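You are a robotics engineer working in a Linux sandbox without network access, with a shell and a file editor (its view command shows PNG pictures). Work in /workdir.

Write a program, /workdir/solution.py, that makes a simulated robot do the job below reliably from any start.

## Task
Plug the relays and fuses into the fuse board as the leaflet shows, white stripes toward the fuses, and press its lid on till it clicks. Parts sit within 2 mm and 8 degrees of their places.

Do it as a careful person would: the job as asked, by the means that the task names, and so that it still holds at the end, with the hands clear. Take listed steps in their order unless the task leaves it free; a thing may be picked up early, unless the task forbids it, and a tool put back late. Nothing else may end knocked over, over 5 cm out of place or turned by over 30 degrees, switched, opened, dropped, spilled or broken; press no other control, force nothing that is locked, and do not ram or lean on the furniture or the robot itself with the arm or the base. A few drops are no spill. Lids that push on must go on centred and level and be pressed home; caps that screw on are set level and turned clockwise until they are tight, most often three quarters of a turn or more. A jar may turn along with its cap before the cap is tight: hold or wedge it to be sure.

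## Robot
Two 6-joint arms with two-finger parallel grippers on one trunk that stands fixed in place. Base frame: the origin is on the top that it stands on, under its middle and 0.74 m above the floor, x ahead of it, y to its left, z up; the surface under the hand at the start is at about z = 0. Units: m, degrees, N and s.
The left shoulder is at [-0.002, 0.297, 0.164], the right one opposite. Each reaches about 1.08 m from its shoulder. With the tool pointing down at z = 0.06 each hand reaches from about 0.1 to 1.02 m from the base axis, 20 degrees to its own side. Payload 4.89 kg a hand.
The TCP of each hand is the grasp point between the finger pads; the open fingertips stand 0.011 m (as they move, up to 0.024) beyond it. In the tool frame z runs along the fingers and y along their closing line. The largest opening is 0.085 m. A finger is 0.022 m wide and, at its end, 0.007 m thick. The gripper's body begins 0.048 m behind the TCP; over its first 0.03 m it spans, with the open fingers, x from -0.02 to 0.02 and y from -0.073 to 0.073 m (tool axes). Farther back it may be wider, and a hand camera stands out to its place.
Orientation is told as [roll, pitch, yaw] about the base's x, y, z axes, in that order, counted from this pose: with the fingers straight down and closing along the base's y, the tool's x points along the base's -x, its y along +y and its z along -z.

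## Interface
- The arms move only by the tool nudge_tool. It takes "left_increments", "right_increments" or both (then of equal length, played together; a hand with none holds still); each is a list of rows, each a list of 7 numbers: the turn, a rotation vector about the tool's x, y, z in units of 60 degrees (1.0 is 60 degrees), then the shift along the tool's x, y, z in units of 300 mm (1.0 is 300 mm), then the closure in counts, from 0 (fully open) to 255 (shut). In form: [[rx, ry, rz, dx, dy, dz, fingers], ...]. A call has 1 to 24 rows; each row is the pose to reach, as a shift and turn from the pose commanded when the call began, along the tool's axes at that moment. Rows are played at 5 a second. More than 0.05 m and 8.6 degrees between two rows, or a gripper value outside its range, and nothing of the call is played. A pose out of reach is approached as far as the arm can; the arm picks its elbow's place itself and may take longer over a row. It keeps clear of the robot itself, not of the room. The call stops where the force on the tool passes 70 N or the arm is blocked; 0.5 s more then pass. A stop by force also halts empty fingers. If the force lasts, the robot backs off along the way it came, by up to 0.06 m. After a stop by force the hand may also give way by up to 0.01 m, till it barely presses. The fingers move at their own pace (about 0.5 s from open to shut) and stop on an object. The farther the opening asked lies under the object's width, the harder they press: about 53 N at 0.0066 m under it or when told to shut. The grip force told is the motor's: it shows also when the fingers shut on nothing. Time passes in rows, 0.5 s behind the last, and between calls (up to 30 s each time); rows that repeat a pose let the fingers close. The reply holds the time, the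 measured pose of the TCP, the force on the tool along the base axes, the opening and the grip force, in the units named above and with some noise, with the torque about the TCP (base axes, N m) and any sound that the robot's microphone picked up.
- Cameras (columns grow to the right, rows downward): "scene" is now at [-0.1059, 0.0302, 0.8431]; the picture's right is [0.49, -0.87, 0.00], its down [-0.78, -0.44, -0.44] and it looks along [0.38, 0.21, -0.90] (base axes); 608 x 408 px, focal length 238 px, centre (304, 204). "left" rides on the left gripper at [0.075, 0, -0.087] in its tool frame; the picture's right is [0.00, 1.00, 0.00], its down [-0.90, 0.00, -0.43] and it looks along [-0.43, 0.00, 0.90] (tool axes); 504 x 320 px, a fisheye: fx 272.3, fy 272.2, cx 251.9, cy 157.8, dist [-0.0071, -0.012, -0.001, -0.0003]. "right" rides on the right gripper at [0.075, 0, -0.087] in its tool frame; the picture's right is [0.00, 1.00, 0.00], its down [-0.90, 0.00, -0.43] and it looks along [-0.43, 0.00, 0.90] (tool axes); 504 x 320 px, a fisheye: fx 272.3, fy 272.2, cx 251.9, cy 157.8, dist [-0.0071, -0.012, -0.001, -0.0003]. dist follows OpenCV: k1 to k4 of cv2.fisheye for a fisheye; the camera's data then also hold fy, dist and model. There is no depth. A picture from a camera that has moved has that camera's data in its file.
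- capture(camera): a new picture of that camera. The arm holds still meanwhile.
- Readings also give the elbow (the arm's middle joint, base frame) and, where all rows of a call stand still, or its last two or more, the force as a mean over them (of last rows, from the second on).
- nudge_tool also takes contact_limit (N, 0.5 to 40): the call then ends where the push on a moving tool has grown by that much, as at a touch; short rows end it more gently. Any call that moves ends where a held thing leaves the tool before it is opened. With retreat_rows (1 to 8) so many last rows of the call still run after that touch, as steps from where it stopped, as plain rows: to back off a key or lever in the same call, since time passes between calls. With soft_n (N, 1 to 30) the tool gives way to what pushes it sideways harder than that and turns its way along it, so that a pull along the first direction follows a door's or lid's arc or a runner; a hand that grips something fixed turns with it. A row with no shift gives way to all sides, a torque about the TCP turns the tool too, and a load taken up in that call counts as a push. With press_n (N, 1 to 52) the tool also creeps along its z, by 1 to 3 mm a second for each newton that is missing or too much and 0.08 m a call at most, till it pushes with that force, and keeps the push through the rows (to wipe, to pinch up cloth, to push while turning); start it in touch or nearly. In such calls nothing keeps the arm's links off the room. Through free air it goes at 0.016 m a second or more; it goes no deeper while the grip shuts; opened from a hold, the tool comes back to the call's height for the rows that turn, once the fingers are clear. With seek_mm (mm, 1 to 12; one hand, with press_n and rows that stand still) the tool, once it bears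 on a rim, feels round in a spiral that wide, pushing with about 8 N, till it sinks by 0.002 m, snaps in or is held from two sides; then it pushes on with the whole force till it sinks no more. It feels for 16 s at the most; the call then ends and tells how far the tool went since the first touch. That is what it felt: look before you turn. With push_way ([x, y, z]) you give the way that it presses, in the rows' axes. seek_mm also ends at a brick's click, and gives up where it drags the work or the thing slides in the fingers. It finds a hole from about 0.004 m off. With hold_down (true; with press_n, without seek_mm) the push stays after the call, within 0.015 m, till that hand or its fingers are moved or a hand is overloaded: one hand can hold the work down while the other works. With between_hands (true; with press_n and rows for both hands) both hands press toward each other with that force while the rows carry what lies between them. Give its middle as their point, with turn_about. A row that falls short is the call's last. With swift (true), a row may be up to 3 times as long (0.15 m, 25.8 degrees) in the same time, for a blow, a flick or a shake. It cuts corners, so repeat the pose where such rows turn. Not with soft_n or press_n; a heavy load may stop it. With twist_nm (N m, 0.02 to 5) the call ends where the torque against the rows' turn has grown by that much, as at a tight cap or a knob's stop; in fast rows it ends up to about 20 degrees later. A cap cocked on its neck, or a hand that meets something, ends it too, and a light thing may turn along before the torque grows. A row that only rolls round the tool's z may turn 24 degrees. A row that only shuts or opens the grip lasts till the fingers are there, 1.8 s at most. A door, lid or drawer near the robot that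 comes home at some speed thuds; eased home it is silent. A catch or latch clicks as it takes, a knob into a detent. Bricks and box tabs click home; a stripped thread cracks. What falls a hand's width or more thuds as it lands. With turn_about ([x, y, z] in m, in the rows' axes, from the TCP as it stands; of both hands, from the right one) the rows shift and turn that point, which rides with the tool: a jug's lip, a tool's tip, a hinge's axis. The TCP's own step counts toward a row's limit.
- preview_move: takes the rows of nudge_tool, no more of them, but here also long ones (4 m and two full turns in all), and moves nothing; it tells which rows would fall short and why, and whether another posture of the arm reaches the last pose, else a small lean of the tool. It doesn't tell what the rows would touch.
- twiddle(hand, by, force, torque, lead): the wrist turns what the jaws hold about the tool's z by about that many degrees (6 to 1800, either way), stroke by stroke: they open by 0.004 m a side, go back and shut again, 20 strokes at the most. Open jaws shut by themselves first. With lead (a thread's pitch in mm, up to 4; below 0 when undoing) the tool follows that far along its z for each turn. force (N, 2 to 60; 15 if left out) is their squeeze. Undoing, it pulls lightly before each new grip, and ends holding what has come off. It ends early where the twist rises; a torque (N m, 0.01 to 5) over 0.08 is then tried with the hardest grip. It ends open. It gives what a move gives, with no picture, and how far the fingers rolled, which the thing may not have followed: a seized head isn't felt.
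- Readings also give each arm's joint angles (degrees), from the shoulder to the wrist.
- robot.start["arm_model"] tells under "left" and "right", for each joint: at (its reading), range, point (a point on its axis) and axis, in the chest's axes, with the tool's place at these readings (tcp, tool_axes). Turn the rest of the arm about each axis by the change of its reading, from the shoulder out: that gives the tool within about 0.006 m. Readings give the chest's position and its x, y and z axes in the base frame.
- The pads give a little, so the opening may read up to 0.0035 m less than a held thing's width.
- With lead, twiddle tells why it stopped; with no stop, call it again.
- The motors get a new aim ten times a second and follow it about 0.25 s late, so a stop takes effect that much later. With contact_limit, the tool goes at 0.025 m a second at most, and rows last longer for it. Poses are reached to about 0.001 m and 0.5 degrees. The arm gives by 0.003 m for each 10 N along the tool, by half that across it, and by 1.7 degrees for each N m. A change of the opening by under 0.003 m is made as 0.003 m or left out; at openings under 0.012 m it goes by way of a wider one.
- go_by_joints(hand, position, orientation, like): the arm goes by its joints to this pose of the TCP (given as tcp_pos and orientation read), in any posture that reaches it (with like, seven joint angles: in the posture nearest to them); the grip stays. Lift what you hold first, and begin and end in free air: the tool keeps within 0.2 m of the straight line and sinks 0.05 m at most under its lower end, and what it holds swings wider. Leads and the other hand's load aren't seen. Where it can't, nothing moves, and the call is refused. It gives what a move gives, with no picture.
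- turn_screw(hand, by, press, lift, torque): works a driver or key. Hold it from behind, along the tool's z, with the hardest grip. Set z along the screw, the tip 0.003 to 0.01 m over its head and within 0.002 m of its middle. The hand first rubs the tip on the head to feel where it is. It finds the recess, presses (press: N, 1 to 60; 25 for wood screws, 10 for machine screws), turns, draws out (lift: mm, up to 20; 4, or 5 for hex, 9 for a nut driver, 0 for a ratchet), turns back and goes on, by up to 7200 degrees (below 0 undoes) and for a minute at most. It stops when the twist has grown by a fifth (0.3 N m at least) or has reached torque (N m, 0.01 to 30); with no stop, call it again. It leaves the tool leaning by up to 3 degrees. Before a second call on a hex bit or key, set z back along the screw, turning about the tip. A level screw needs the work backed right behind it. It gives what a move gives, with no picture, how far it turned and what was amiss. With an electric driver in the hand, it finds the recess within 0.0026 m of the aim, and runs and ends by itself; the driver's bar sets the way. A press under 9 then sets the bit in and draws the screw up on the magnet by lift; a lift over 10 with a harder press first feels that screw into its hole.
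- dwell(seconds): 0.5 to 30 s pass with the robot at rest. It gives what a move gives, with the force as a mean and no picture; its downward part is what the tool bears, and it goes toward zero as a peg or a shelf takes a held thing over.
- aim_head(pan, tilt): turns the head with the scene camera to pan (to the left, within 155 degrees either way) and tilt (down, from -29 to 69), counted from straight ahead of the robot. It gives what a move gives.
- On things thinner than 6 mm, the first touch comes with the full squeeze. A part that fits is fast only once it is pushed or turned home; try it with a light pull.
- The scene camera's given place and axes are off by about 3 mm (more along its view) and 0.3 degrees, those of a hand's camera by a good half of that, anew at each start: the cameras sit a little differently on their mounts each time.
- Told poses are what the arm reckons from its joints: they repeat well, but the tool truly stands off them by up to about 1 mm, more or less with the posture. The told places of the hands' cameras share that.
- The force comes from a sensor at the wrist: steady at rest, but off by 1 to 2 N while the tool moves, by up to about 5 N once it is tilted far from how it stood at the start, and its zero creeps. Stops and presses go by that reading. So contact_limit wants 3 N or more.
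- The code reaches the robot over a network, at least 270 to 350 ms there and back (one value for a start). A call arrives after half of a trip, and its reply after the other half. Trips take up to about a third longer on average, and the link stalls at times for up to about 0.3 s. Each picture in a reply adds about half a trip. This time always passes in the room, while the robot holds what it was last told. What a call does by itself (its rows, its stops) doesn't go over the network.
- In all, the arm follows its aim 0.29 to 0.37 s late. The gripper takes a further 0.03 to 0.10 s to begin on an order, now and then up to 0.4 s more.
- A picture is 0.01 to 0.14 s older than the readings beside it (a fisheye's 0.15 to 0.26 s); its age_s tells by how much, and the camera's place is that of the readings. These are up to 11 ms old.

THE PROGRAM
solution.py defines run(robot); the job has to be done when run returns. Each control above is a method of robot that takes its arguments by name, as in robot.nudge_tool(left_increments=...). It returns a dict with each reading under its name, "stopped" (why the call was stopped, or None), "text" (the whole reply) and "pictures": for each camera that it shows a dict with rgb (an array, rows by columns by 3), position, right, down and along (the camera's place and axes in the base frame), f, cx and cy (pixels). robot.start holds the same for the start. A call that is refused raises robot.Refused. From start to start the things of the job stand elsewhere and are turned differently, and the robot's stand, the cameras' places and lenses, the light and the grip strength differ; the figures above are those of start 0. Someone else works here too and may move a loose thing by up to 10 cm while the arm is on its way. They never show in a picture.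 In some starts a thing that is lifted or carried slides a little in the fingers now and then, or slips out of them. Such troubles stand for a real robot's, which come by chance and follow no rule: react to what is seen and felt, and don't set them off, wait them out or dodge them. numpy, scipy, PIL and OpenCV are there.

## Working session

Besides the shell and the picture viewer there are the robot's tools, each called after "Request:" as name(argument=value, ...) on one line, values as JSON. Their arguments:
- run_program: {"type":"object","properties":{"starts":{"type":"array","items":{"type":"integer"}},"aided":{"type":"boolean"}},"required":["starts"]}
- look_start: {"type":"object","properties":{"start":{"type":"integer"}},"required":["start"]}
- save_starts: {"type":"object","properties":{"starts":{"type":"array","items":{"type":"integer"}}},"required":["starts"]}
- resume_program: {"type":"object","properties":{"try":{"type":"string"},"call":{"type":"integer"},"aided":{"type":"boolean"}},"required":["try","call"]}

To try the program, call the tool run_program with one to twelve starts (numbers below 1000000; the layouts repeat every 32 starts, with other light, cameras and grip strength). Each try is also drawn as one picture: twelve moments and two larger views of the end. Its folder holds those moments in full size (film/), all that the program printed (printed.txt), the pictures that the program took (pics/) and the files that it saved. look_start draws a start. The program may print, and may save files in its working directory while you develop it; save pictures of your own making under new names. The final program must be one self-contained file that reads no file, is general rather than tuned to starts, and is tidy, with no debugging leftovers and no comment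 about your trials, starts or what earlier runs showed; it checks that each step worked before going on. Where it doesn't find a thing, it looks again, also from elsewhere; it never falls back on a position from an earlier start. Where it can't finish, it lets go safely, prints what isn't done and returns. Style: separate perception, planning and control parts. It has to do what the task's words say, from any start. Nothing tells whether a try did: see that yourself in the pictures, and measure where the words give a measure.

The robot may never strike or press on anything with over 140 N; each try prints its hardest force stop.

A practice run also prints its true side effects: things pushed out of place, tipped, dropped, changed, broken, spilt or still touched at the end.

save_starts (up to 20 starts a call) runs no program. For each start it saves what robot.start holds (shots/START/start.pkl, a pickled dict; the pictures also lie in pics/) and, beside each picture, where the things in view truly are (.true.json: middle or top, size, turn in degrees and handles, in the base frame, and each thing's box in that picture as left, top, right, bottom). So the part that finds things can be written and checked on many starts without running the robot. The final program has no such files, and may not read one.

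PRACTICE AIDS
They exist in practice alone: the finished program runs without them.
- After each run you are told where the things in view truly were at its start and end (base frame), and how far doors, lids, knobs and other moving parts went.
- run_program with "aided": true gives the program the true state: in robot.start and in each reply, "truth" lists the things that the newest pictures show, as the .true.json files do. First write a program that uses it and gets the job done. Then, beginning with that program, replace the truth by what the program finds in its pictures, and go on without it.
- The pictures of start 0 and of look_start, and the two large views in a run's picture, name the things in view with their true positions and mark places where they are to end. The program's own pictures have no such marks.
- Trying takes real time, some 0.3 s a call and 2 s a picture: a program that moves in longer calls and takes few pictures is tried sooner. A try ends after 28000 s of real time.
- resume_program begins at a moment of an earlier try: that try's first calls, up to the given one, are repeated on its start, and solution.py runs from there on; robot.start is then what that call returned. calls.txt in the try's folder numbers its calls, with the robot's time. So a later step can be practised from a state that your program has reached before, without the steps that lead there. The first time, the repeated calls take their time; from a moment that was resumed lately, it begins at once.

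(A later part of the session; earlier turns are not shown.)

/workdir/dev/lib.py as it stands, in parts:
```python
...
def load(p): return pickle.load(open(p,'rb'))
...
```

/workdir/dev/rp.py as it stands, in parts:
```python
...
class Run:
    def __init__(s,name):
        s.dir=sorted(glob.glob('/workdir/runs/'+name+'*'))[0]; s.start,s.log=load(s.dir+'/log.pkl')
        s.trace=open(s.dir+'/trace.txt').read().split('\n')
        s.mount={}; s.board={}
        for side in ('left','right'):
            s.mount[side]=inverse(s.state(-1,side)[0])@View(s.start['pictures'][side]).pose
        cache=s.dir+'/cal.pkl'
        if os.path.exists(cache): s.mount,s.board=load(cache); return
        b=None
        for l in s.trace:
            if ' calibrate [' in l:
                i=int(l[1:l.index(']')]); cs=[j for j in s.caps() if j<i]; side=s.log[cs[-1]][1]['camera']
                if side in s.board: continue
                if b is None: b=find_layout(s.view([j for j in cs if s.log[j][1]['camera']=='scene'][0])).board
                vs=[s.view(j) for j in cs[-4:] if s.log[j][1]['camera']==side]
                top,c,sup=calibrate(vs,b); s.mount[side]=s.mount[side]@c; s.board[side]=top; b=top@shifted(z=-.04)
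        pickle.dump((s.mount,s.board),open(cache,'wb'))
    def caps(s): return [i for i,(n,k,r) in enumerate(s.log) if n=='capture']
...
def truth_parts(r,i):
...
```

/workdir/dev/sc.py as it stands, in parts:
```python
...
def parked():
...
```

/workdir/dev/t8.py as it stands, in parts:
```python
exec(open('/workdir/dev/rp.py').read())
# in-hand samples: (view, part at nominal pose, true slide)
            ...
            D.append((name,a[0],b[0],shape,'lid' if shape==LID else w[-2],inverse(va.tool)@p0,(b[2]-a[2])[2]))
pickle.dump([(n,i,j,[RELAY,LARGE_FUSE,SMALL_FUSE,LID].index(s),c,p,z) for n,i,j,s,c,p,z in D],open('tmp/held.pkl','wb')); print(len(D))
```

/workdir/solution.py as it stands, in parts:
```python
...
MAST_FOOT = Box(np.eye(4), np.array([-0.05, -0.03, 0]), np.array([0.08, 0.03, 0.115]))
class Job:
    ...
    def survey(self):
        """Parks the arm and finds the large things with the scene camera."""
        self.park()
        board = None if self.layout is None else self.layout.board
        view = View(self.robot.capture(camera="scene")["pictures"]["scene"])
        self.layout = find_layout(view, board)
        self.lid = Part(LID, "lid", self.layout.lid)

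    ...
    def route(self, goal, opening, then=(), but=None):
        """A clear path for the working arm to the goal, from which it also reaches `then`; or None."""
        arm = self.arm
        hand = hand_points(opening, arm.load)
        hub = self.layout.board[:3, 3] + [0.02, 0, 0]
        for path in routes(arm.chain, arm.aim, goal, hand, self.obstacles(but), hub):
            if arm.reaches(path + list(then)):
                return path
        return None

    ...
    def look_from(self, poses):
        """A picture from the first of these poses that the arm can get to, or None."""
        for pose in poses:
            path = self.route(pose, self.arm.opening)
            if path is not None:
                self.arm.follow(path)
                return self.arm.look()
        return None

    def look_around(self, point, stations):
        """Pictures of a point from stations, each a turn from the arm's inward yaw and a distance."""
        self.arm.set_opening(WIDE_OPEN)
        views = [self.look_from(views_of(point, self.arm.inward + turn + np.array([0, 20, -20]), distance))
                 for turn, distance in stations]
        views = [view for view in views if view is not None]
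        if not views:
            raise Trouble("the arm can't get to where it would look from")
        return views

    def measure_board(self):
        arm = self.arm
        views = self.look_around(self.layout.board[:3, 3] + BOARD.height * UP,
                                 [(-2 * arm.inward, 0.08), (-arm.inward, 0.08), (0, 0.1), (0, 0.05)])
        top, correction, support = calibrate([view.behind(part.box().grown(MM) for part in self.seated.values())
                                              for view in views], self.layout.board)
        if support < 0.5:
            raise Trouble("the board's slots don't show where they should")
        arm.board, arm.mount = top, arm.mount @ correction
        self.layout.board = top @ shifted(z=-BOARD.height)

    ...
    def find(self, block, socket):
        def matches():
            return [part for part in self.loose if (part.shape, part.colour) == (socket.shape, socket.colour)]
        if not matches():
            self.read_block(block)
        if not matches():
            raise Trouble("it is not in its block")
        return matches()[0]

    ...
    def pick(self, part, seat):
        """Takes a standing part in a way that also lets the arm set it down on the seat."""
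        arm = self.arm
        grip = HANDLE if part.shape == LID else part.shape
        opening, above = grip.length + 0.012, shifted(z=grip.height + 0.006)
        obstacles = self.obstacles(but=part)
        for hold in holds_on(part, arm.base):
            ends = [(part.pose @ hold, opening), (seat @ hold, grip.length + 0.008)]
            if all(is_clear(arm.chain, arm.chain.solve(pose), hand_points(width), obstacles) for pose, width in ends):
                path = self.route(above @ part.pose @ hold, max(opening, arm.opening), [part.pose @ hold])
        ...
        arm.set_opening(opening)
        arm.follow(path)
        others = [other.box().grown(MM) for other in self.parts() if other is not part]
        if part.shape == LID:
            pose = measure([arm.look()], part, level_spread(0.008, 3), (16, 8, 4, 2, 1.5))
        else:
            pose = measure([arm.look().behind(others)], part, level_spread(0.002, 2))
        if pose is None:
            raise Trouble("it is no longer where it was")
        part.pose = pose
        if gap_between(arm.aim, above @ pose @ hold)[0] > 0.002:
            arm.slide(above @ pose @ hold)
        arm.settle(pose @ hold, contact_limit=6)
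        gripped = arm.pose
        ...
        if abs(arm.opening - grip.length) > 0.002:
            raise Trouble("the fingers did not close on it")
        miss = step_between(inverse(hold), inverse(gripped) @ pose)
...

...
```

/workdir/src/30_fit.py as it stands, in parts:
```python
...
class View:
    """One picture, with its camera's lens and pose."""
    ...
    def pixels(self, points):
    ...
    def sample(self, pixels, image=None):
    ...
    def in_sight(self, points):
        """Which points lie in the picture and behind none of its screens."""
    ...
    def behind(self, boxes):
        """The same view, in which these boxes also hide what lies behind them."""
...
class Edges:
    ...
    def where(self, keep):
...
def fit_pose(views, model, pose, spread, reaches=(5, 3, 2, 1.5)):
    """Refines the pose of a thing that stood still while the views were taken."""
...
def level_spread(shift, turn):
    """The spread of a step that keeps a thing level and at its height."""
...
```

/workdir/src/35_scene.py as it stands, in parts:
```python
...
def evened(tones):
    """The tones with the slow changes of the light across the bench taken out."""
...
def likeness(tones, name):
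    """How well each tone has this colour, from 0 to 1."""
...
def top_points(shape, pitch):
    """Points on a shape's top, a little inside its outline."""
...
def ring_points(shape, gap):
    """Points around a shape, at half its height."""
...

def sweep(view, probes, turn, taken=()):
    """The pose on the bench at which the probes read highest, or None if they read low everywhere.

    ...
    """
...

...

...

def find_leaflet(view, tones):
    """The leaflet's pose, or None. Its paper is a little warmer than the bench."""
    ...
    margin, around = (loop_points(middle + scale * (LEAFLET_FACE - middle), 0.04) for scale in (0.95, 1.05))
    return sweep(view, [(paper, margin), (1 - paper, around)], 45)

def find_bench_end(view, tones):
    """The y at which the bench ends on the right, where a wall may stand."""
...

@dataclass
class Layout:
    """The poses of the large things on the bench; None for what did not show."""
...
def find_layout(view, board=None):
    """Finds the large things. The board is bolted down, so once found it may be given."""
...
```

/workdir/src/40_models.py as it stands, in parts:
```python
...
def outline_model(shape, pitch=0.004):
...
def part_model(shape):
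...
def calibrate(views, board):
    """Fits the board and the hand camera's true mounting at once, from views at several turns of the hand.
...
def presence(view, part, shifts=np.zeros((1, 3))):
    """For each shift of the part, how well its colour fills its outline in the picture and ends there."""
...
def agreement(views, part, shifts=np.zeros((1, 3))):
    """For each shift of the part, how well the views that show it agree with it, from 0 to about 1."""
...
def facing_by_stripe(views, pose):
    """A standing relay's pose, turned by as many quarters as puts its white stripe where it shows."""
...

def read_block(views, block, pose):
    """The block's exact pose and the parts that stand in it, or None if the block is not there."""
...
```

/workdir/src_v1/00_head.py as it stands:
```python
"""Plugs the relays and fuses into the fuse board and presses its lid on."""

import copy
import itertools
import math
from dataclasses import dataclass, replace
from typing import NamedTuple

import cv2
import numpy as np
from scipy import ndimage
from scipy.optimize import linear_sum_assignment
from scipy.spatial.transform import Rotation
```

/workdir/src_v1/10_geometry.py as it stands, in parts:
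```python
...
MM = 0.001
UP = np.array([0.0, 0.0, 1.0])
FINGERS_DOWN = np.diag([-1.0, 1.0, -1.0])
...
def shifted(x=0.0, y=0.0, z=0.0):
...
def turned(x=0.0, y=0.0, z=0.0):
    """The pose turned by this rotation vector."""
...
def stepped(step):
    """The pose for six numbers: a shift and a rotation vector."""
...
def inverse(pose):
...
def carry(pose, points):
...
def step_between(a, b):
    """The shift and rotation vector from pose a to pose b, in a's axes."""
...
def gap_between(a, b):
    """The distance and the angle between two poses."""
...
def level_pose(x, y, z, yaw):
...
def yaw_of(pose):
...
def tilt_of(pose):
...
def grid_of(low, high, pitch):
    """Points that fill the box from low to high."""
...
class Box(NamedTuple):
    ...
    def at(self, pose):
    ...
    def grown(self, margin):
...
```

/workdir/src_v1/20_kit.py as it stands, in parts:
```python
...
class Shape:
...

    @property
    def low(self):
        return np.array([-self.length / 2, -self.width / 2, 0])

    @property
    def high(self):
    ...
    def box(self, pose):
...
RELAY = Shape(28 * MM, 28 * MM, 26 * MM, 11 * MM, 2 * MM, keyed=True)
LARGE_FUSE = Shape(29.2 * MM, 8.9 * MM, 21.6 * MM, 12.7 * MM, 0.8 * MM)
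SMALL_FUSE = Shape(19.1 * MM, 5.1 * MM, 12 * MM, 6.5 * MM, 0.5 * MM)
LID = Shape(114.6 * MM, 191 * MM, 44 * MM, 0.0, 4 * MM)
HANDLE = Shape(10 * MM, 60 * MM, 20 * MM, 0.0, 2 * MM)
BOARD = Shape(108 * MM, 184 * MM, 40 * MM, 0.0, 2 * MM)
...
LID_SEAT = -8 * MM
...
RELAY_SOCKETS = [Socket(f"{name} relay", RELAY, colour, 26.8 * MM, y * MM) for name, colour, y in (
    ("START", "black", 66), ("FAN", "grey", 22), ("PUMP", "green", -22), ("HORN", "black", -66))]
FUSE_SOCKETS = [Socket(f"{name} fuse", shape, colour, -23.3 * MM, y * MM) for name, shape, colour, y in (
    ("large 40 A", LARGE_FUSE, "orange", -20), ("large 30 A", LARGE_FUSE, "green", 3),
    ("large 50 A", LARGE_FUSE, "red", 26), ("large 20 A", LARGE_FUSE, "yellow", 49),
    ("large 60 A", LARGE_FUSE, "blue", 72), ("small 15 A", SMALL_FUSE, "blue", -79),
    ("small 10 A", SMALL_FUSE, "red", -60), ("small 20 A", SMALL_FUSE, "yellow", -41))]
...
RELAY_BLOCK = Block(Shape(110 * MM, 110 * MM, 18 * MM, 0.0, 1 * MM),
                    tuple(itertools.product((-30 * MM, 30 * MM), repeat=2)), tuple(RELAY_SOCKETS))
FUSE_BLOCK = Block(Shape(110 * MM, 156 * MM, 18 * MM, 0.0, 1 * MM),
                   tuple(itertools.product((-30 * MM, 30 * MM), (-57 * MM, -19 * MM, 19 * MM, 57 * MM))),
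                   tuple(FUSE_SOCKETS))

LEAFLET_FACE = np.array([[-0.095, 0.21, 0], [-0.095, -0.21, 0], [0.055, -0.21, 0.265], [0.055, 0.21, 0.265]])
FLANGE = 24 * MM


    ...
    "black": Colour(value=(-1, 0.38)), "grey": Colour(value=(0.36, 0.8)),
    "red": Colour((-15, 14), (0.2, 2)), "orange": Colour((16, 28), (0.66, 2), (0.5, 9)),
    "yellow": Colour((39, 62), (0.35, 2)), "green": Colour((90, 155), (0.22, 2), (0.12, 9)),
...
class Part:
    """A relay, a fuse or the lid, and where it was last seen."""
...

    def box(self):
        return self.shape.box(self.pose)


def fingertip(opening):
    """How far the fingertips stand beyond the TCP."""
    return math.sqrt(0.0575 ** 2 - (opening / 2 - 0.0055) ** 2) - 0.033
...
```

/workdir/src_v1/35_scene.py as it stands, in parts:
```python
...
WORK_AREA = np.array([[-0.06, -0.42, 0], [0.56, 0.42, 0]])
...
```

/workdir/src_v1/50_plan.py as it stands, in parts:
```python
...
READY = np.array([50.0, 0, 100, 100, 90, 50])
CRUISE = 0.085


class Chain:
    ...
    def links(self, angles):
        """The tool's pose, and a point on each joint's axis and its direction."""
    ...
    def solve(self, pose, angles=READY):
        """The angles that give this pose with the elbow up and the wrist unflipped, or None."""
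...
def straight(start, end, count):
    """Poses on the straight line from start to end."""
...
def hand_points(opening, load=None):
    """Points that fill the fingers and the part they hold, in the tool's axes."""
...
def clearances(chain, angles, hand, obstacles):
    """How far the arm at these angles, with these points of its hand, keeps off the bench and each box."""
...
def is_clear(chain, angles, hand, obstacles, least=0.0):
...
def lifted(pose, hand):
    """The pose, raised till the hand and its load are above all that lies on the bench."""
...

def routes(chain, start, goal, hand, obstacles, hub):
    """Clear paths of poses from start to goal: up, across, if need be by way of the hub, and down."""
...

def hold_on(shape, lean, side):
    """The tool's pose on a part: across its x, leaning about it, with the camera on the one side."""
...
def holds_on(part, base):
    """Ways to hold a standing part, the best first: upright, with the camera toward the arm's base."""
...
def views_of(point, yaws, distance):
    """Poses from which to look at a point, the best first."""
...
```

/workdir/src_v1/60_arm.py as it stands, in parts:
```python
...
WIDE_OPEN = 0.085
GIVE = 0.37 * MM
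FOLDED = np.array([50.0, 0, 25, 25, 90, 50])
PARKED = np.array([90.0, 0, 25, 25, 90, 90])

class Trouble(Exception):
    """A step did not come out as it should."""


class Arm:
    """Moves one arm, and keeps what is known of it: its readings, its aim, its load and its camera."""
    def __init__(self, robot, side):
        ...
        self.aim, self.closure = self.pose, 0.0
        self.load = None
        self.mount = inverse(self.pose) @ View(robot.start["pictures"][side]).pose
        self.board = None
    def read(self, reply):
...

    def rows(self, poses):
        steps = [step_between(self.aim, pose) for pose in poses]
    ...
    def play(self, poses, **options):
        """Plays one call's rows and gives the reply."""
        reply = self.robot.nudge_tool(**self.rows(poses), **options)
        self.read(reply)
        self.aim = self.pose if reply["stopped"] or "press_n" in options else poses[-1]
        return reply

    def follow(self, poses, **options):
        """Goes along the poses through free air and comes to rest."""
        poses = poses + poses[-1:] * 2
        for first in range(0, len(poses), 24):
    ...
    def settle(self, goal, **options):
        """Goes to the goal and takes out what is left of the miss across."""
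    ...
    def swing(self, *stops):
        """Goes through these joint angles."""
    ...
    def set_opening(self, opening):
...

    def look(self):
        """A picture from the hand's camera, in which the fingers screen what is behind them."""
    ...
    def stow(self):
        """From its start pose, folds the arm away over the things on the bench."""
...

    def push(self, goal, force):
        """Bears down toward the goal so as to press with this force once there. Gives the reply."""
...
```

```bash
cd /workdir && python - <<'E'
p='src/35_scene.py'; s=open(p).read()
old=s[s.index('def sweep('):s.index('def find_leaflet')]
s=s.replace(old,'''class Sighting(NamedTuple):
    pose: np.ndarray = None
    score: float = 0.0


def sweep(view, probes, turn, taken=()):
    """The pose on the bench at which the probes read highest, unless they read low everywhere.

    A probe is an image and the points of the thing at which it is read. Yaws up to `turn` are
    tried, and places near the poses in `taken` are left out.
    """
    def best_of(places, yaws):
        scores = np.array([
            np.mean([view.sample(view.pixels(places[:, None] + carry(turned(z=yaw), points)), image).mean(1)
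                     for image, points in probes], 0) for yaw in yaws])
        row, column = np.unravel_index(scores.argmax(), scores.shape)
        return places[column], yaws[row], scores.max()

    places = WORK_AREA.points(0.015)
    for pose in taken:
        if pose is not None:
            places = places[np.linalg.norm(places[:, :2] - pose[:2, 3], axis=1) > 0.09]
    place, yaw, _ = best_of(places, np.arange(-turn, turn + 1, 9.0))
    near = np.array([0.016, 0.016, 0])
    place, yaw, score = best_of(grid_of(place - near, place + near, 0.002), yaw + np.arange(-12, 12.1, 1.5))
    trace("sweep", score)
    return Sighting(level_pose(*place, yaw), score) if score > 0.6 else Sighting()


def find_box(view, inside, shape, turn, taken=(), skirt=0.0, marks=()):
    """Sights a box on the bench whose pixels are those of the image `inside`."""
    inside = cv2.GaussianBlur(inside, (0, 0), 2)
    around = ring_points(shape, np.array([0.008 + shape.height / 6, 0.008 + skirt]))
    pose, score = sweep(view, [(inside, top_points(shape, 0.024)), (1 - inside, around), *marks], turn, taken)
    if pose is not None:
        pose = fit_pose([view], outline_model(shape, 0.006), pose, level_spread(0.003, 3), (3, 2, 1.5)).pose
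    return Sighting(pose, score)


def find_blocks(view, tones, board):
    """The poses of the two blocks. They look alike, so each is sought first once and the better pair is kept."""
    wood = cv2.morphologyEx(np.clip((tones[..., 0] - tones[..., 2]) / 0.25, 0, 1), cv2.MORPH_CLOSE, np.ones((11, 11)))
    pairs = []
    for first, second in itertools.permutations(BLOCKS):
        one = find_box(view, wood, first.shape, 90, [board])
        pairs.append({first: one, second: find_box(view, wood, second.shape, 90, [board, one.pose])})
    best = max(pairs, key=lambda pair: sum(sighting.score for sighting in pair.values()))
    return {block: sighting.pose for block, sighting in best.items()}


''')
s=s.replace("(1 - paper, around)], 45)","(1 - paper, around)], 45).pose")
old=s[s.index('@dataclass\nclass Layout'):]
s=s.replace(old,'''def find_things(view, board=None):
    """The poses of the large things that show. The board is bolted down, so once found it may be given."""
    tones = evened(view.tones)
    if board is None:
        unlabelled = cv2.morphologyEx(tones.max(2), cv2.MORPH_OPEN, np.ones((7, 7)))
        board = find_box(view, np.clip((0.7 - unlabelled) / 0.12, 0, 1), BOARD, 45, skirt=FLANGE).pose
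    handle = (likeness(tones, "handle"), top_points(HANDLE, 0.01) + 0.9 * LID.height * UP)
    things = {BOARD: board, LID: find_box(view, likeness(tones, "lid"), LID, 90, [board], marks=[handle]).pose,
              LEAFLET: find_leaflet(view, tones), WALL: shifted(y=find_bench_end(view, tones)),
              **find_blocks(view, tones, board)}
    return {thing: pose for thing, pose in things.items() if pose is not None}
''')
open(p,'w').write(s)

p='src/20_kit.py'; s=open(p).read()
s=s.replace('''                   tuple(FUSE_SOCKETS))

''','''                   tuple(FUSE_SOCKETS))
BLOCKS = (RELAY_BLOCK, FUSE_BLOCK)

LEAFLET, WALL = "leaflet", "wall"
''')
s=s.replace('''    def box(self):
        return self.shape.box(self.pose)
''','''    def box(self):
        return self.shape.box(self.pose)

    def suits(self, socket):
        return (self.shape, self.colour) == (socket.shape, socket.colour)
''')
open(p,'w').write(s)

p='src/40_models.py'; s=open(p).read()
old=s[s.index('def read_block('):]
s=s.replace(old,'''def locate(views, model, pose):
    """The exact pose of a large level thing whose place is known to a centimetre or two, or None."""
    for reaches in ((20, 12), (6, 3, 2)):
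        fit = fit_pose(views, model, pose, level_spread(0.01, 3), reaches)
        pose = fit.pose
    trace("locate", pose[:2, 3] * 1e3, yaw_of(pose), fit.support)
    return pose if fit.support > 0.5 else None


def read_pockets(views, block, pose):
    """For each pocket of the block at this pose, the part that stands in it, or None."""
    parts = [[Part(socket.shape, socket.colour, pose @ shifted(*pocket, block.shape.height))
              for socket in block.sockets] for pocket in block.pockets]
    scores = np.array([[np.nanmax([0] + [presence(view, part)[0] for view in views]) for part in row] for row in parts])
    found = [parts[row][column] if scores[row, column] > 0.3 else None
             for row, column in zip(*linear_sum_assignment(-scores))]
    trace("scores", scores[linear_sum_assignment(-scores)])
    for part in found:
        if part is not None and part.shape.keyed:
            part.pose = facing_by_stripe([view for view in views if view.in_sight(part.pose[None, :3, 3])[0]], part.pose)
    return found


def model_of(part):
    return lid_model if part.shape == LID else part_model(part.shape)


def measure(views, part, reach=4 * MM):
    """The exact pose of a part that stands level within `reach` of where it was, or None."""
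    shifts = grid_of((-reach, -reach, 0), (reach, reach, 0), MM)
    pose = shifted(*shifts[agreement(views, part, shifts).argmax()]) @ part.pose
    fit = fit_pose(views, model_of(part), pose, level_spread(MM, 2), (3, 2, 1.5))
    score = agreement(views, replace(part, pose=fit.pose))[0]
    trace("measure", part.colour, step_between(part.pose, fit.pose) * [1e3, 1e3, 1e3, 1, 1, 1], fit.support, score)
    return fit.pose if fit.support > 0.35 and score > 0.35 else None


def slide_of(view, part):
    """How far a held part has slid down from where it should be."""
    slides = np.arange(-3, 15, 0.5) * MM
    scores = agreement([view], part, -slides[:, None] * UP)
    slide = slides[scores.argmax()]
    trace("slide", slide * 1e3, scores.max())
    return slide if abs(slide) > 1.6 * MM else 0.0
''')
open(p,'w').write(s)

p='src/50_plan.py'; s=open(p).read()
old=s[s.index('def routes('):s.index('def hold_on(')]
s=s.replace(old,'''def detours(start, end, rise):
    """Poses above the middle of the bench by way of which to go from start to end, the shortest way first."""
    height = max(start[2, 3], end[2, 3]) + rise
    places = grid_of((0.1, -0.18, height), (0.28, 0.24, height), 0.06)
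    lengths = np.linalg.norm(places - start[:3, 3], axis=1) + np.linalg.norm(places - end[:3, 3], axis=1)
    turns = [straight(start, end, 2)[0], end, start]
    return [pose_of(place, turn[:3, :3]) for place in places[lengths.argsort()[:16]] for turn in turns]


def routes(chain, start, goal, hand, obstacles):
    """Clear paths of poses from start to goal: up, across and down; the direct one, then ever higher detours."""
    above = lifted(start, hand), lifted(goal, hand)
    ends = [chain.solve(pose) for pose in (start, *above, goal)]
    if any(angles is None for angles in ends):
        return
    least = np.minimum(clearances(chain, ends[0], hand, obstacles) - 2 * MM, 0)

    def along(stops, fineness=1):
        return [angles for a, b in zip(stops, stops[1:]) if np.abs(a - b).max() > 0.05
                for angles in chain.path(a, b, fineness)]

    def passes(stops):
        return all(is_clear(chain, angles, hand, obstacles, least) for angles in stops) and all(
            is_clear(chain, angles, hand, obstacles, least) for angles in along(stops, 2))

    if not (passes(ends[:2]) and passes(ends[2:])):
        return
    for rise in (None, 0.0, 0.07, 0.16):
        ways = [[]] if rise is None else ([chain.solve(pose)] for pose in detours(*above, rise))
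        way = next((way for way in ways if passes([ends[1], *way, ends[2]])), None)
        if way is not None:
            yield [chain.links(angles)[0] for angles in along(ends[:2] + way + ends[2:])][:-1] + [goal]


''')
s+='''

class World:
    """What is known to stand where."""

    def __init__(self):
        self.poses = {}
        self.loose = []
        self.seated = {}

    def pose_of(self, thing):
        if thing not in self.poses:
            raise Trouble("it is nowhere to be seen")
        return self.poses[thing]

    def screens(self, but=None):
        """Boxes round the relays and fuses."""
        return [part.box().grown(MM) for part in self.loose + list(self.seated.values()) if part is not but]

    def obstacles(self, but=None):
        """Boxes round all that the arm has to keep off, but for one part."""
        slope = LEAFLET_FACE[3] - LEAFLET_FACE[0]
        face = shifted(LEAFLET_FACE[0, 0]) @ turned(y=np.degrees(np.arctan2(slope[0], slope[2])))
        here = np.eye(4)
        boxes = {BOARD: [BOARD.box(here)], WALL: [Box(here, (-2, -1, -1), (2, 0.005, 2))],
                 LEAFLET: [Box(face, (0, -0.21, 0), (0.1, 0.21, np.linalg.norm(slope))).grown(0.015)],
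                 LID: [LID.box(here).grown(0.004), HANDLE.box(shifted(z=LID.height)).grown(0.006)],
                 **{block: [block.shape.box(here)] for block in BLOCKS}}
        skipped = None if but is None else but.shape
        return [MAST_FOOT, *self.screens(but)] + [
            box.at(pose) for thing, pose in self.poses.items() if thing != skipped for box in boxes[thing]]
'''
s=s.replace("CRUISE = 0.085\n","CRUISE = 0.085\nMAST_FOOT = Box(np.eye(4), np.array([-0.05, -0.03, 0]), np.array([0.08, 0.03, 0.115]))\n")
open(p,'w').write(s)

p='src/00_head.py'; s=open(p).read()
s+='''
class Trouble(Exception):
    """A step did not come out as it should."""

'''
open(p,'w').write(s)

p='src/60_arm.py'; s=open(p).read()
s=s.replace('''class Trouble(Exception):
    """A step did not come out as it should."""


''','')
s=s.replace('''        self.load = None
''','''        self.load, self.clicked = None, False
''')
s=s.replace('''        reply = self.robot.nudge_tool(**self.rows(poses), **options)
        self.read(reply)
''','''        try:
            reply = self.robot.nudge_tool(**self.rows(poses), **options)
        except self.robot.Refused as refusal:
            raise Trouble(f"a move was refused: {refusal}") from refusal
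        self.read(reply)
        self.clicked |= any(line.startswith("heard") and ("snap" in line or "click" in line)
                            for line in reply["text"].splitlines())
''')
old=s[s.index('    def push('):]
s=s.replace(old,'''    def push(self, height, force=0.0):
        """Bears down so as to press with this force if the tool comes to a stop at this height."""
        below = shifted(z=height - force * GIVE - self.aim[2, 3]) @ self.aim
        self.play(straight(self.aim, below, math.ceil(gap_between(self.aim, below)[0] / 0.002 + 1e-6)) + [below] * 2)
        trace("push", round(force), round((self.height - height) * 1e3, 1), self.force, self.clicked)

    def seek(self, force):
        """Feels round for the hole on whose rim the load bears, and pushes it in."""
        self.ease()
        reply = self.play([self.aim] * 2, press_n=force, seek_mm=4, push_way=list(map(float, -UP @ self.aim[:3, :3])))
        trace("seek", self.pose[:3, 3] * 1e3, self.force, self.clicked)

    def ease(self):
        """Takes the push off."""
        self.play([shifted(z=self.height - self.aim[2, 3]) @ self.aim] * 3)
''')
s=s.replace('''    def rows(self, poses):''','''    @property
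    def height(self):
        return self.pose[2, 3]

    def rows(self, poses):''')
open(p,'w').write(s)
E
cat > src/70_job.py <<'E'


# ----------------------------------------------------------------------------
# Control: getting about, looking, taking and setting down
# ----------------------------------------------------------------------------

class Hands:
    """The two arms, of which one works while the other stays parked."""

    def __init__(self, robot, world):
        self.world = world
        self.arms = {side: Arm(robot, side) for side in ("left", "right")}
        self.arm = None

    def route(self, goal, opening, then=(), but=None):
        """A clear path for the working arm to the goal, from which it also reaches `then`; or None."""
        arm = self.arm
        paths = routes(arm.chain, arm.aim, goal, hand_points(opening, arm.load), self.world.obstacles(but))
        return next((path for path in paths if arm.reaches(path + list(then))), None)

    def travel(self, goal):
        path = self.route(goal, self.arm.opening, but=self.arm.load)
        if path is None:
            raise Trouble("there is no clear way for the arm")
        self.arm.follow(path)

    def park(self):
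        if self.arm is not None:
            self.travel(self.arm.chain.links(READY)[0])
            self.arm.swing(FOLDED, PARKED)
            self.arm = None

    def use(self, side):
        if self.arm is not self.arms[side]:
            self.park()
            self.arm = self.arms[side]
            self.arm.swing(FOLDED, READY)

    def look_from(self, poses):
        """A picture from the first of these poses that the arm can get to, or None."""
        for pose in poses:
            path = self.route(pose, self.arm.opening)
            if path is not None:
                self.arm.follow(path)
                return self.arm.look()
        return None

    def look_around(self, point, stations):
        """Pictures of a point from stations, each a turn from the arm's inward yaw and a distance."""
        self.arm.set_opening(WIDE_OPEN)
        views = [self.look_from(views_of(point, self.arm.inward + turn + np.array([0, 20, -20]), distance))
                 for turn, distance in stations]
        if not any(views):
            raise OutOfReach("the arm can't get to where it would look from")
        return [view for view in views if view is not None]

    def pick(self, part, seat):
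        """Takes a standing part in a way that also lets the arm set it down on the seat."""
        arm = self.arm
        grip = HANDLE if part.shape == LID else part.shape
        opening, above = grip.length + 0.012, shifted(z=grip.height + 0.006)
        obstacles = self.world.obstacles(but=part)
        for hold in holds_on(part, arm.base):
            ends = [(part.pose @ hold, opening), (seat @ hold, grip.length + 0.008)]
            if all(is_clear(arm.chain, arm.chain.solve(pose), hand_points(width), obstacles) for pose, width in ends):
                path = self.route(above @ part.pose @ hold, max(opening, arm.opening), [part.pose @ hold])
                if path is not None:
                    break
        else:
            raise OutOfReach("the arm can't get a grip on it")
        trace("hold", part.colour, tilt_of(hold @ pose_of(axes=FINGERS_DOWN)), yaw_of(hold @ pose_of(axes=FINGERS_DOWN)))
        arm.set_opening(opening)
        arm.follow(path)
        pose = measure([arm.look().behind(self.world.screens(but=part))], part)
        if pose is None:
            raise Trouble("it is no longer where it was")
        part.pose = pose
        if gap_between(arm.aim, above @ pose @ hold)[0] > 0.002:
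            arm.slide(above @ pose @ hold)
        arm.settle(pose @ hold, contact_limit=6)
        miss = step_between(inverse(hold), inverse(arm.pose) @ pose)
        arm.set_opening(0)
        if abs(arm.opening - grip.length) > 0.002:
            raise Trouble("the fingers did not close on it")
        arm.load, arm.origin = replace(part, pose=inverse(hold) @ stepped(miss * [0, 1, 1, 1, 0, 0])), pose
        self.world.loose = [other for other in self.world.loose if other is not part]
        arm.rise(part.shape.pins + 0.006, pace=0.005)

    def bring_over(self, seat, clearance):
        """Carries the load to above the seat and looks whether it slid. Gives the tool's pose for seating it."""
        arm = self.arm
        self.travel(shifted(z=clearance) @ seat @ inverse(arm.load.pose))
        if not arm.holds():
            raise Trouble("it slipped out of the fingers")
        pose = arm.pose @ arm.load.pose
        arm.load.pose = inverse(arm.pose) @ shifted(z=-slide_of(arm.look(), replace(arm.load, pose=pose))) @ pose
        return seat @ inverse(arm.load.pose)

    def enter(self, goal, depth):
        """Sets the load into an opening of this depth. Only where it is in does it give way to a push."""
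        arm = self.arm
        rim = goal[2, 3] + depth
        arm.settle(shifted(z=depth + 0.002) @ goal, pace=0.008)
        arm.clicked = False
        arm.push(rim, 12)
        touch = arm.height

        def entered():
            return arm.clicked or touch - arm.height > 0.9 * MM or rim - arm.height > 3.8 * MM

        if not entered():
            arm.push(touch, 22)
        if not entered():
            arm.seek(25)
        if not entered():
            raise Trouble("it does not find its way in")

    def press_home(self, goal):
        arm = self.arm
        for force in (18, 28, 38, 48, 56):
            was_clicked = arm.clicked
            if was_clicked and arm.height - goal[2, 3] < 0.6 * MM:
                break
            arm.push(goal[2, 3], force)
            if was_clicked or arm.force[2] > 50:
                break
        arm.ease()
        if not arm.clicked and not (arm.height - goal[2, 3] < MM and arm.stands_pull()):
            raise Trouble("it does not click home")

    def let_go(self, pose):
        """Opens the fingers and draws them off the load, which stays at this pose. Gives it as a part."""
        arm = self.arm
        part, arm.load = replace(arm.load, pose=pose), None
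        arm.set_opening(arm.opening + 0.008)
        arm.rise(0.03, pace=0.01)
        return part

    def plug(self, seat):
        """Pushes the load home on the seat, lets go of it and checks that it sits there."""
        shape = self.arm.load.shape
        depth, clearance = (-LID_SEAT, 0.035) if shape == LID else (shape.pins, 0.012)
        goal = self.bring_over(seat, depth + clearance)
        self.enter(goal, depth)
        self.press_home(goal)
        part = self.let_go(seat)
        if measure([self.arm.look().behind(self.world.screens())], part, MM) is None:
            raise Trouble("it does not show in its place")
        return part

    def set_down(self, seat):
        """Sets the load down in a pocket or on the bench."""
        arm, shape = self.arm, self.arm.load.shape
        goal = self.bring_over(seat, shape.pins + 0.012)
        if shape.pins:
            self.enter(goal, shape.pins)
        arm.push(goal[2, 3], 2)
        arm.ease()
        return self.let_go(seat)

    def clear(self):
        """After a trouble: puts back what is still held, and draws the fingers off whatever they were at."""
        arm = self.arm
        if arm is None:
            return
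        arm.aim = arm.pose
        if arm.load is not None and arm.holds():
            arm.rise(0.025, pace=0.004)
            self.set_down(arm.origin)
        arm.load = None
        if arm.height < 0.12:
            arm.set_opening(arm.opening + 0.006)
            arm.rise(0.04, pace=0.01)


# ----------------------------------------------------------------------------
# The job
# ----------------------------------------------------------------------------

TRIES = 4
HEAD_AIMS = ((0, 69), (20, 62), (-20, 62))


class Job:
    def __init__(self, robot):
        self.robot = robot
        self.world = World()
        self.hands = Hands(robot, self.world)
        self.scene_error = np.eye(4)
        self.muddled = False

    def survey(self):
        """Parks the arm and finds the large things with the scene camera."""
        self.hands.park()
        found = {}
        for pan, tilt in HEAD_AIMS:
            self.robot.aim_head(pan=pan, tilt=tilt)
            view = View(self.robot.capture(camera="scene")["pictures"]["scene"])
            view.pose = inverse(self.scene_error) @ view.pose
            found = find_things(view, self.world.poses.get(BOARD)) | found
            self.world.poses.update(found)
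            if all(thing in found for thing in (BOARD, LID, LEAFLET, *BLOCKS)):
                break
        self.world.loose = []

    def measure_board(self):
        """Finds the board's slots with the working arm's camera, and how far off the scene camera is."""
        arm, poses = self.hands.arm, self.world.poses
        board = self.world.pose_of(BOARD)
        views = self.hands.look_around(carry(board, BOARD.height * UP),
                                       [(-2 * arm.inward, 0.08), (-arm.inward, 0.08), (0, 0.1), (0, 0.05)])
        top, correction, support = calibrate([view.behind(self.world.screens()) for view in views], board)
        if support < 0.5:
            raise Trouble("the board's slots don't show where they should")
        arm.board, arm.mount = top, arm.mount @ correction
        error = shifted(*board[:2, 3] - top[:2, 3])
        self.scene_error = error @ self.scene_error
        poses.update({thing: inverse(error) @ pose for thing, pose in poses.items()})
        poses[BOARD] = top @ shifted(z=-BOARD.height)

    def with_either_arm(self, pose, step):
        """Does a step at this pose with the arm that reaches across to it, or else with the other."""
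        sides = ("right", "left") if pose[1, 3] > 0 else ("left", "right")
        for side in sides:
            self.hands.use(side)
            if self.hands.arm.board is None:
                self.measure_board()
            try:
                return step()
            except OutOfReach:
                if side == sides[-1]:
                    raise

    def look_at(self, thing, height, model):
        """Measures a block or the lid with a hand camera, and gives the pictures."""
        def step():
            return self.hands.look_around(carry(self.world.poses[thing], height * UP), [(-25, 0.12), (25, 0.1)])

        views = self.with_either_arm(self.world.pose_of(thing), step)
        pose = locate(views, model, self.world.poses[thing])
        if pose is None:
            raise Trouble("it is no longer where it was")
        self.world.poses[thing] = pose
        return views

    def find(self, block, socket):
        """A part for this socket that stands in the block."""
        world = self.world
        if not any(part.suits(socket) for part in world.loose):
            views = self.look_at(block, block.shape.height, outline_model(block.shape))
            world.loose = [part for part in read_pockets(views, block, world.poses[block]) if part is not None]
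            trace("parts", [(p.colour, round(p.shape.length * 1e3), round(yaw_of(p.pose))) for p in world.loose])
        part = next((part for part in world.loose if part.suits(socket)), None)
        if part is None:
            raise Trouble("it is not in its block")
        return part

    def move(self, part, place):
        """Takes a part to its place on the board and pushes it home."""
        def step():
            seat = self.hands.arm.board @ place
            if not part.shape.keyed and part.pose[:3, 0] @ seat[:3, 0] < 0:
                part.pose = part.pose @ turned(z=180)
            self.hands.pick(part, seat)
            return seat

        return self.hands.plug(self.with_either_arm(part.pose, step))

    def fill(self, block, socket):
        self.world.seated[socket] = self.move(self.find(block, socket), shifted(socket.x, socket.y))

    def close_lid(self):
        self.look_at(LID, LID.height, lid_model)
        self.world.poses[LID] = self.move(Part(LID, "lid", self.world.poses[LID]), shifted(z=LID_SEAT)).pose

    def attempt(self, name, step, *arguments):
        """Does a step. After a trouble it frees the hand, looks anew at the bench and tries again."""
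        trace("step", name)
        for _ in range(TRIES):
            try:
                if self.muddled:
                    self.hands.clear()
                    self.survey()
                    self.muddled = False
                step(*arguments)
                return True
            except Trouble as trouble:
                trace("TROUBLE", trouble)
                self.muddled, reason = True, trouble
        print(f"Not done: {name} ({reason}).")
        return False

    def begin(self):
        for arm in self.hands.arms.values():
            arm.stow()

    def run(self):
        if not self.attempt("the job", self.begin):
            return
        filled = []
        for block in BLOCKS:
            self.attempt("looking over the bench", self.survey)
            filled += [self.attempt(f"the {socket.name}", self.fill, block, socket) for socket in block.sockets]
        if all(filled):
            self.attempt("looking over the bench", self.survey)
            self.attempt("the lid", self.close_lid)
        else:
            print("Not done: the lid (parts are missing).")
        self.attempt("parking the arm", self.hands.park)


def run(robot):
    Job(robot).run()
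E
python - <<'E'
p='/workdir/src/00_head.py'; s=open(p).read()
s+='''
class OutOfReach(Trouble):
    """The working arm can't get to where a step needs it."""

'''
open(p,'w').write(s)
p='/workdir/src/60_arm.py'; s=open(p).read()
s=s.replace("self.load, self.clicked = None, False","self.load, self.origin, self.clicked = None, None, False")
s=s.replace('''    def look(self):''','''    def holds(self):
        return self.closure == 255 and self.opening > 0.003

    def look(self):''')
s+='''
    def stands_pull(self):
        """Whether the load stays put under a light pull."""
        height = self.height
        self.push(height, -5)
        fast = self.height - height < 0.8 * MM
        self.ease()
        return fast
'''
open(p,'w').write(s)
p='/workdir/dev/rp.py'; s=open(p).read()
s=s.replace("find_layout(s.view([j for j in cs if s.log[j][1]['camera']=='scene'][0])).board","find_things(s.view([j for j in cs if s.log[j][1]['camera']=='scene'][0]))[BOARD]")
open(p,'w').write(s)
E
cat > dev/t10.py <<'E'
exec(open('/workdir/dev/rp.py').read())
import time
sc_=[]
def trace(*a):
    if a[0]=='sweep': sc_.append(round(float(a[1]),2))
for name in sys.argv[1:]:
    r=Run(name); b=None
    for j in [j for j in r.caps() if r.log[j][1]['camera']=='scene'][:3]:
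        sc_.clear(); t0=time.time(); T=find_things(r.view(j),b); b=T[BOARD]; out=''
        for t in r.log[j][2]['truth']:
            k={'relay block':RELAY_BLOCK,'fuse block':FUSE_BLOCK,'clear lid':LID,'fuse board leaflet':LEAFLET}.get(t['name'])
            if k is None: continue
            if k not in T: out+=' MISSING '+t['name']; continue
            e=(T[k][:2,3]-t['centre'][:2])*1e3; y=(yaw_of(T[k])-t['yaw']-90+45)%90-45
            if np.abs(e).max()>13 or abs(y)>2: out+=' %s %s %.1f'%(t['name'],e.round(),y)
        print(name,j,sc_,out,'%.1fs'%(time.time()-t0))
E
python dev/t10.py 017_start10 017_start15 017_start12 017_start7 017_start14 017_start6
```

```text
017_start10 6 [0.87, 0.87, 1.0, 0.84, 0.84, 0.84, 0.84]  7.2s
017_start10 114 [0.87, 1.0, 0.86, 0.83, 0.83, 0.86]  5.8s
017_start10 129 [0.87, 0.99, 0.86, 0.83, 0.83, 0.86]  6.1s
017_start15 6 [0.87, 0.84, 0.99, 0.82, 0.84, 0.84, 0.82]  4.8s
017_start15 107 [0.84, 0.99, 0.86, 0.84, 0.84, 0.86]  4.7s
017_start15 284 [0.84, 0.99, 0.86, 0.84, 0.84, 0.86]  5.3s
017_start12 5 [0.89, 0.84, 0.91, 0.84, 0.87, 0.87, 0.84]  6.4s
017_start12 108 [0.84, 0.93, 0.87, 0.87, 0.87, 0.87]  5.5s
017_start12 281 [0.84, 0.93, 0.87, 0.86, 0.86, 0.87]  5.7s
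017_start7 5 [0.93, 0.87, 0.98, 0.87, 0.89, 0.89, 0.87]  6.3s
017_start7 108 [0.84, 0.98, 0.89, 0.89, 0.89, 0.89]  5.2s
017_start7 282 [0.84, 0.98, 0.9, 0.89, 0.89, 0.9]  6.1s
017_start14 6 [0.91, 0.84, 0.97, 0.83, 0.88, 0.88, 0.83]  7.4s
017_start14 109 [0.85, 0.96, 0.88, 0.88, 0.88, 0.88]  6.0s
017_start14 288 [0.84, 0.97, 0.88, 0.88, 0.88, 0.88]  6.0s
017_start6 6 [0.92, 0.86, 0.94, 0.86, 0.91, 0.91, 0.86]  6.7s
017_start6 112 [0.86, 0.95, 0.91, 0.91, 0.91, 0.91]  6.1s
```

```bash
cd /workdir && cat > dev/t11.py <<'E'
exec(open('/workdir/dev/rp.py').read())
np.set_printoptions(precision=2)
last=[]
def trace(*a): last[:]=a
for name in ('017_start10','017_start6'):
    r=Run(name); j=[j for j in r.caps() if r.log[j][1]['camera']=='scene'][1]; v=r.view(j); T=find_things(v); tones=evened(v.tones)
    wood = cv2.morphologyEx(np.clip((tones[..., 0] - tones[..., 2]) / 0.25, 0, 1), cv2.MORPH_CLOSE, np.ones((11, 11)))
    print([round(float(find_box(v,wood,a.shape,90,[T[BOARD],T[b]]).score),2) for a in BLOCKS for b in BLOCKS])
res={}
R={}
for n,i,j,s,c,p,z in load('tmp/held.pkl'):
    if n not in R: R={n:Run(n)}
    r=R[n]; shape=[RELAY,LARGE_FUSE,SMALL_FUSE,LID][s]; caps=r.caps(); k0=caps[caps.index(i)-1]
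    pose=r.view(i).tool@p; rng=np.random.default_rng(i)
    v=r.view(k0); others=[q.box().grown(MM) for q in truth_parts(r,k0) if np.linalg.norm(q.pose[:2,3]-pose[:2,3])>.008]
    got=measure([v.behind(others)],Part(shape,c,shifted(*rng.uniform(-3,3,2)*MM)@pose))
    e=(last[3],last[4]); d=np.abs(step_between(pose,got)[:2]).max()*1e3 if got is not None else 99
    row=[*e,d]
    if d>1.2: print('pick',n,k0,s,c,np.round(row,2))
    if caps.index(j)+1<len(caps):
        k1=caps[caps.index(j)+1]
        if r.log[k1][1]['camera']=='scene' or (n,j) in(('017_start6',201),): continue
        v=r.view(k1); top=r.board[r.log[k1][1]['camera']]
        seats=[top@shifted(q.x,q.y) for q in RELAY_SOCKETS+FUSE_SOCKETS] if s<3 else [top@shifted(z=LID_SEAT)]
        seat=min(seats,key=lambda q:np.linalg.norm(q[:2,3]-(v.tool@p)[:2,3]))
        others=[q.box().grown(MM) for q in truth_parts(r,k1) if np.linalg.norm(q.pose[:2,3]-seat[:2,3])>.012]
        got=measure([v.behind(others)],Part(shape,c,seat),MM); row+=[last[3],last[4]]
        if got is None: print('seat',n,k1,s,c,np.round(row,2))
        res.setdefault((s,c),[]).append(row)
for k,a in res.items():
    a=np.array(a); print(k,len(a),'min',a.min(0),'med',np.median(a,0))
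E
python dev/t11.py
```

```text
[0.77, 0.86, 0.83, 0.79]
[0.82, 0.91, 0.91, 0.82]
pick 016_start1 152 1 green [0.61 0.73 1.61]
pick 016_start2 48 0 grey [0.81 0.66 1.57]
pick 016_start2 87 0 black [0.99 0.67 1.58]
pick 016_start2 151 1 green [0.65 0.75 1.6 ]
pick 016_start3 29 0 black [0.92 0.65 1.32]
pick 016_start3 89 0 black [0.91 0.64 1.23]
pick 016_start3 262 2 red [0.63 0.75 1.26]
pick 016_start4 286 3 lid [0.81 0.75 1.52]
seat 017_start13 221 1 blue [0.75 0.77 0.47 0.45 0.26]
(0, 'black') 32 min [0.82 0.64 0.01 0.7  0.44] med [0.94 0.68 0.45 0.83 0.48]
(0, 'grey') 16 min [0.71 0.61 0.02 0.62 0.51] med [0.81 0.66 0.31 0.75 0.57]
(0, 'green') 16 min [0.81 0.72 0.07 0.69 0.68] med [0.85 0.75 0.41 0.77 0.73]
(1, 'orange') 15 min [0.53 0.38 0.15 0.67 0.39] med [0.69 0.49 0.42 0.76 0.61]
(1, 'green') 15 min [0.45 0.72 0.13 0.53 0.7 ] med [0.69 0.74 0.45 0.78 0.71]
(1, 'yellow') 14 min [0.58 0.71 0.11 0.78 0.79] med [0.7  0.76 0.33 0.89 0.83]
(1, 'blue') 14 min [0.6  0.73 0.24 0.45 0.26] med [0.7  0.76 0.38 0.88 0.76]
(2, 'blue') 14 min [0.55 0.73 0.16 0.65 0.67] med [0.74 0.78 0.34 0.77 0.73]
(2, 'red') 14 min [0.59 0.74 0.13 0.47 0.68] med [0.74 0.77 0.34 0.73 0.77]
(2, 'yellow') 14 min [0.57 0.61 0.11 0.65 0.51] med [0.8  0.74 0.38 0.87 0.73]
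(3, 'lid') 12 min [0.68 0.75 0.16 0.44 0.45] med [0.83 0.78 0.48 0.67 0.58]
(1, 'red') 13 min [0.58 0.68 0.04 0.78 0.73] med [0.69 0.73 0.44 0.83 0.76]
```

```bash
cd /workdir && sed -i 's/"orange": Colour((16, 28), (0.66, 2), (0.5, 9))/"orange": Colour((16, 27), (0.6, 2), (0.45, 9))/' src/20_kit.py && cat > dev/t12.py <<'E'
exec(open('/workdir/dev/rp.py').read())
np.set_printoptions(precision=2)
last=[]
def trace(*a): last[:]=a
res={}; R={}
for n,i,j,s,c,p,z in load('tmp/held.pkl')[::1]:
    if n not in R: R={n:Run(n)}
    r=R[n]; shape=[RELAY,LARGE_FUSE,SMALL_FUSE,LID][s]; caps=r.caps(); k0=caps[caps.index(i)-1]
    pose=r.view(i).tool@p; rng=np.random.default_rng(i); v=r.view(k0)
    measure([v],Part(shape,c,pose)); a=[last[3],last[4]]
    ang=rng.uniform(0,6.3); d=rng.uniform(.008,.02)
    measure([v],Part(shape,c,shifted(d*np.cos(ang),d*np.sin(ang))@pose)); res.setdefault((s,c),[]).append(a+[last[3],last[4]])
for k,a in res.items():
    a=np.array(a); print(k,len(a),'pos min',a[:,:2].min(0),'neg med',np.median(a[:,2:],0),'neg max',a[:,2:].max(0),'sum pos min %.2f neg max %.2f'%(a[:,:2].sum(1).min(),a[:,2:].sum(1).max()))
E
python dev/t12.py
```

```text
(0, 'black') 32 pos min [0.81 0.64] neg med [0.37 0.36] neg max [0.6  0.48] sum pos min 1.46 neg max 1.02
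(0, 'grey') 16 pos min [0.76 0.61] neg med [0.35 0.33] neg max [0.5  0.56] sum pos min 1.42 neg max 1.04
(0, 'green') 16 pos min [0.81 0.72] neg med [0.39 0.43] neg max [0.59 0.66] sum pos min 1.54 neg max 1.25
(1, 'orange') 15 pos min [0.51 0.5 ] neg med [0.34 0.34] neg max [0.52 0.52] sum pos min 1.09 neg max 0.91
(1, 'green') 15 pos min [0.46 0.72] neg med [0.27 0.26] neg max [0.61 0.67] sum pos min 1.18 neg max 1.03
(1, 'yellow') 15 pos min [0.57 0.71] neg med [0.4  0.36] neg max [0.52 0.51] sum pos min 1.30 neg max 1.01
(1, 'blue') 14 pos min [0.59 0.73] neg med [0.31 0.31] neg max [0.57 0.5 ] sum pos min 1.32 neg max 1.04
(2, 'blue') 14 pos min [0.61 0.73] neg med [0.32 0.2 ] neg max [0.5  0.39] sum pos min 1.36 neg max 0.89
(2, 'red') 14 pos min [0.57 0.72] neg med [0.25 0.13] neg max [0.57 0.38] sum pos min 1.33 neg max 0.84
(2, 'yellow') 14 pos min [0.61 0.61] neg med [0.34 0.25] neg max [0.57 0.41] sum pos min 1.22 neg max 0.95
(3, 'lid') 12 pos min [0.69 0.75] neg med [0.44 0.24] neg max [0.83 0.7 ] sum pos min 1.44 neg max 1.53
(1, 'red') 13 pos min [0.54 0.68] neg med [0.29 0.33] neg max [0.52 0.48] sum pos min 1.27 neg max 0.92
```

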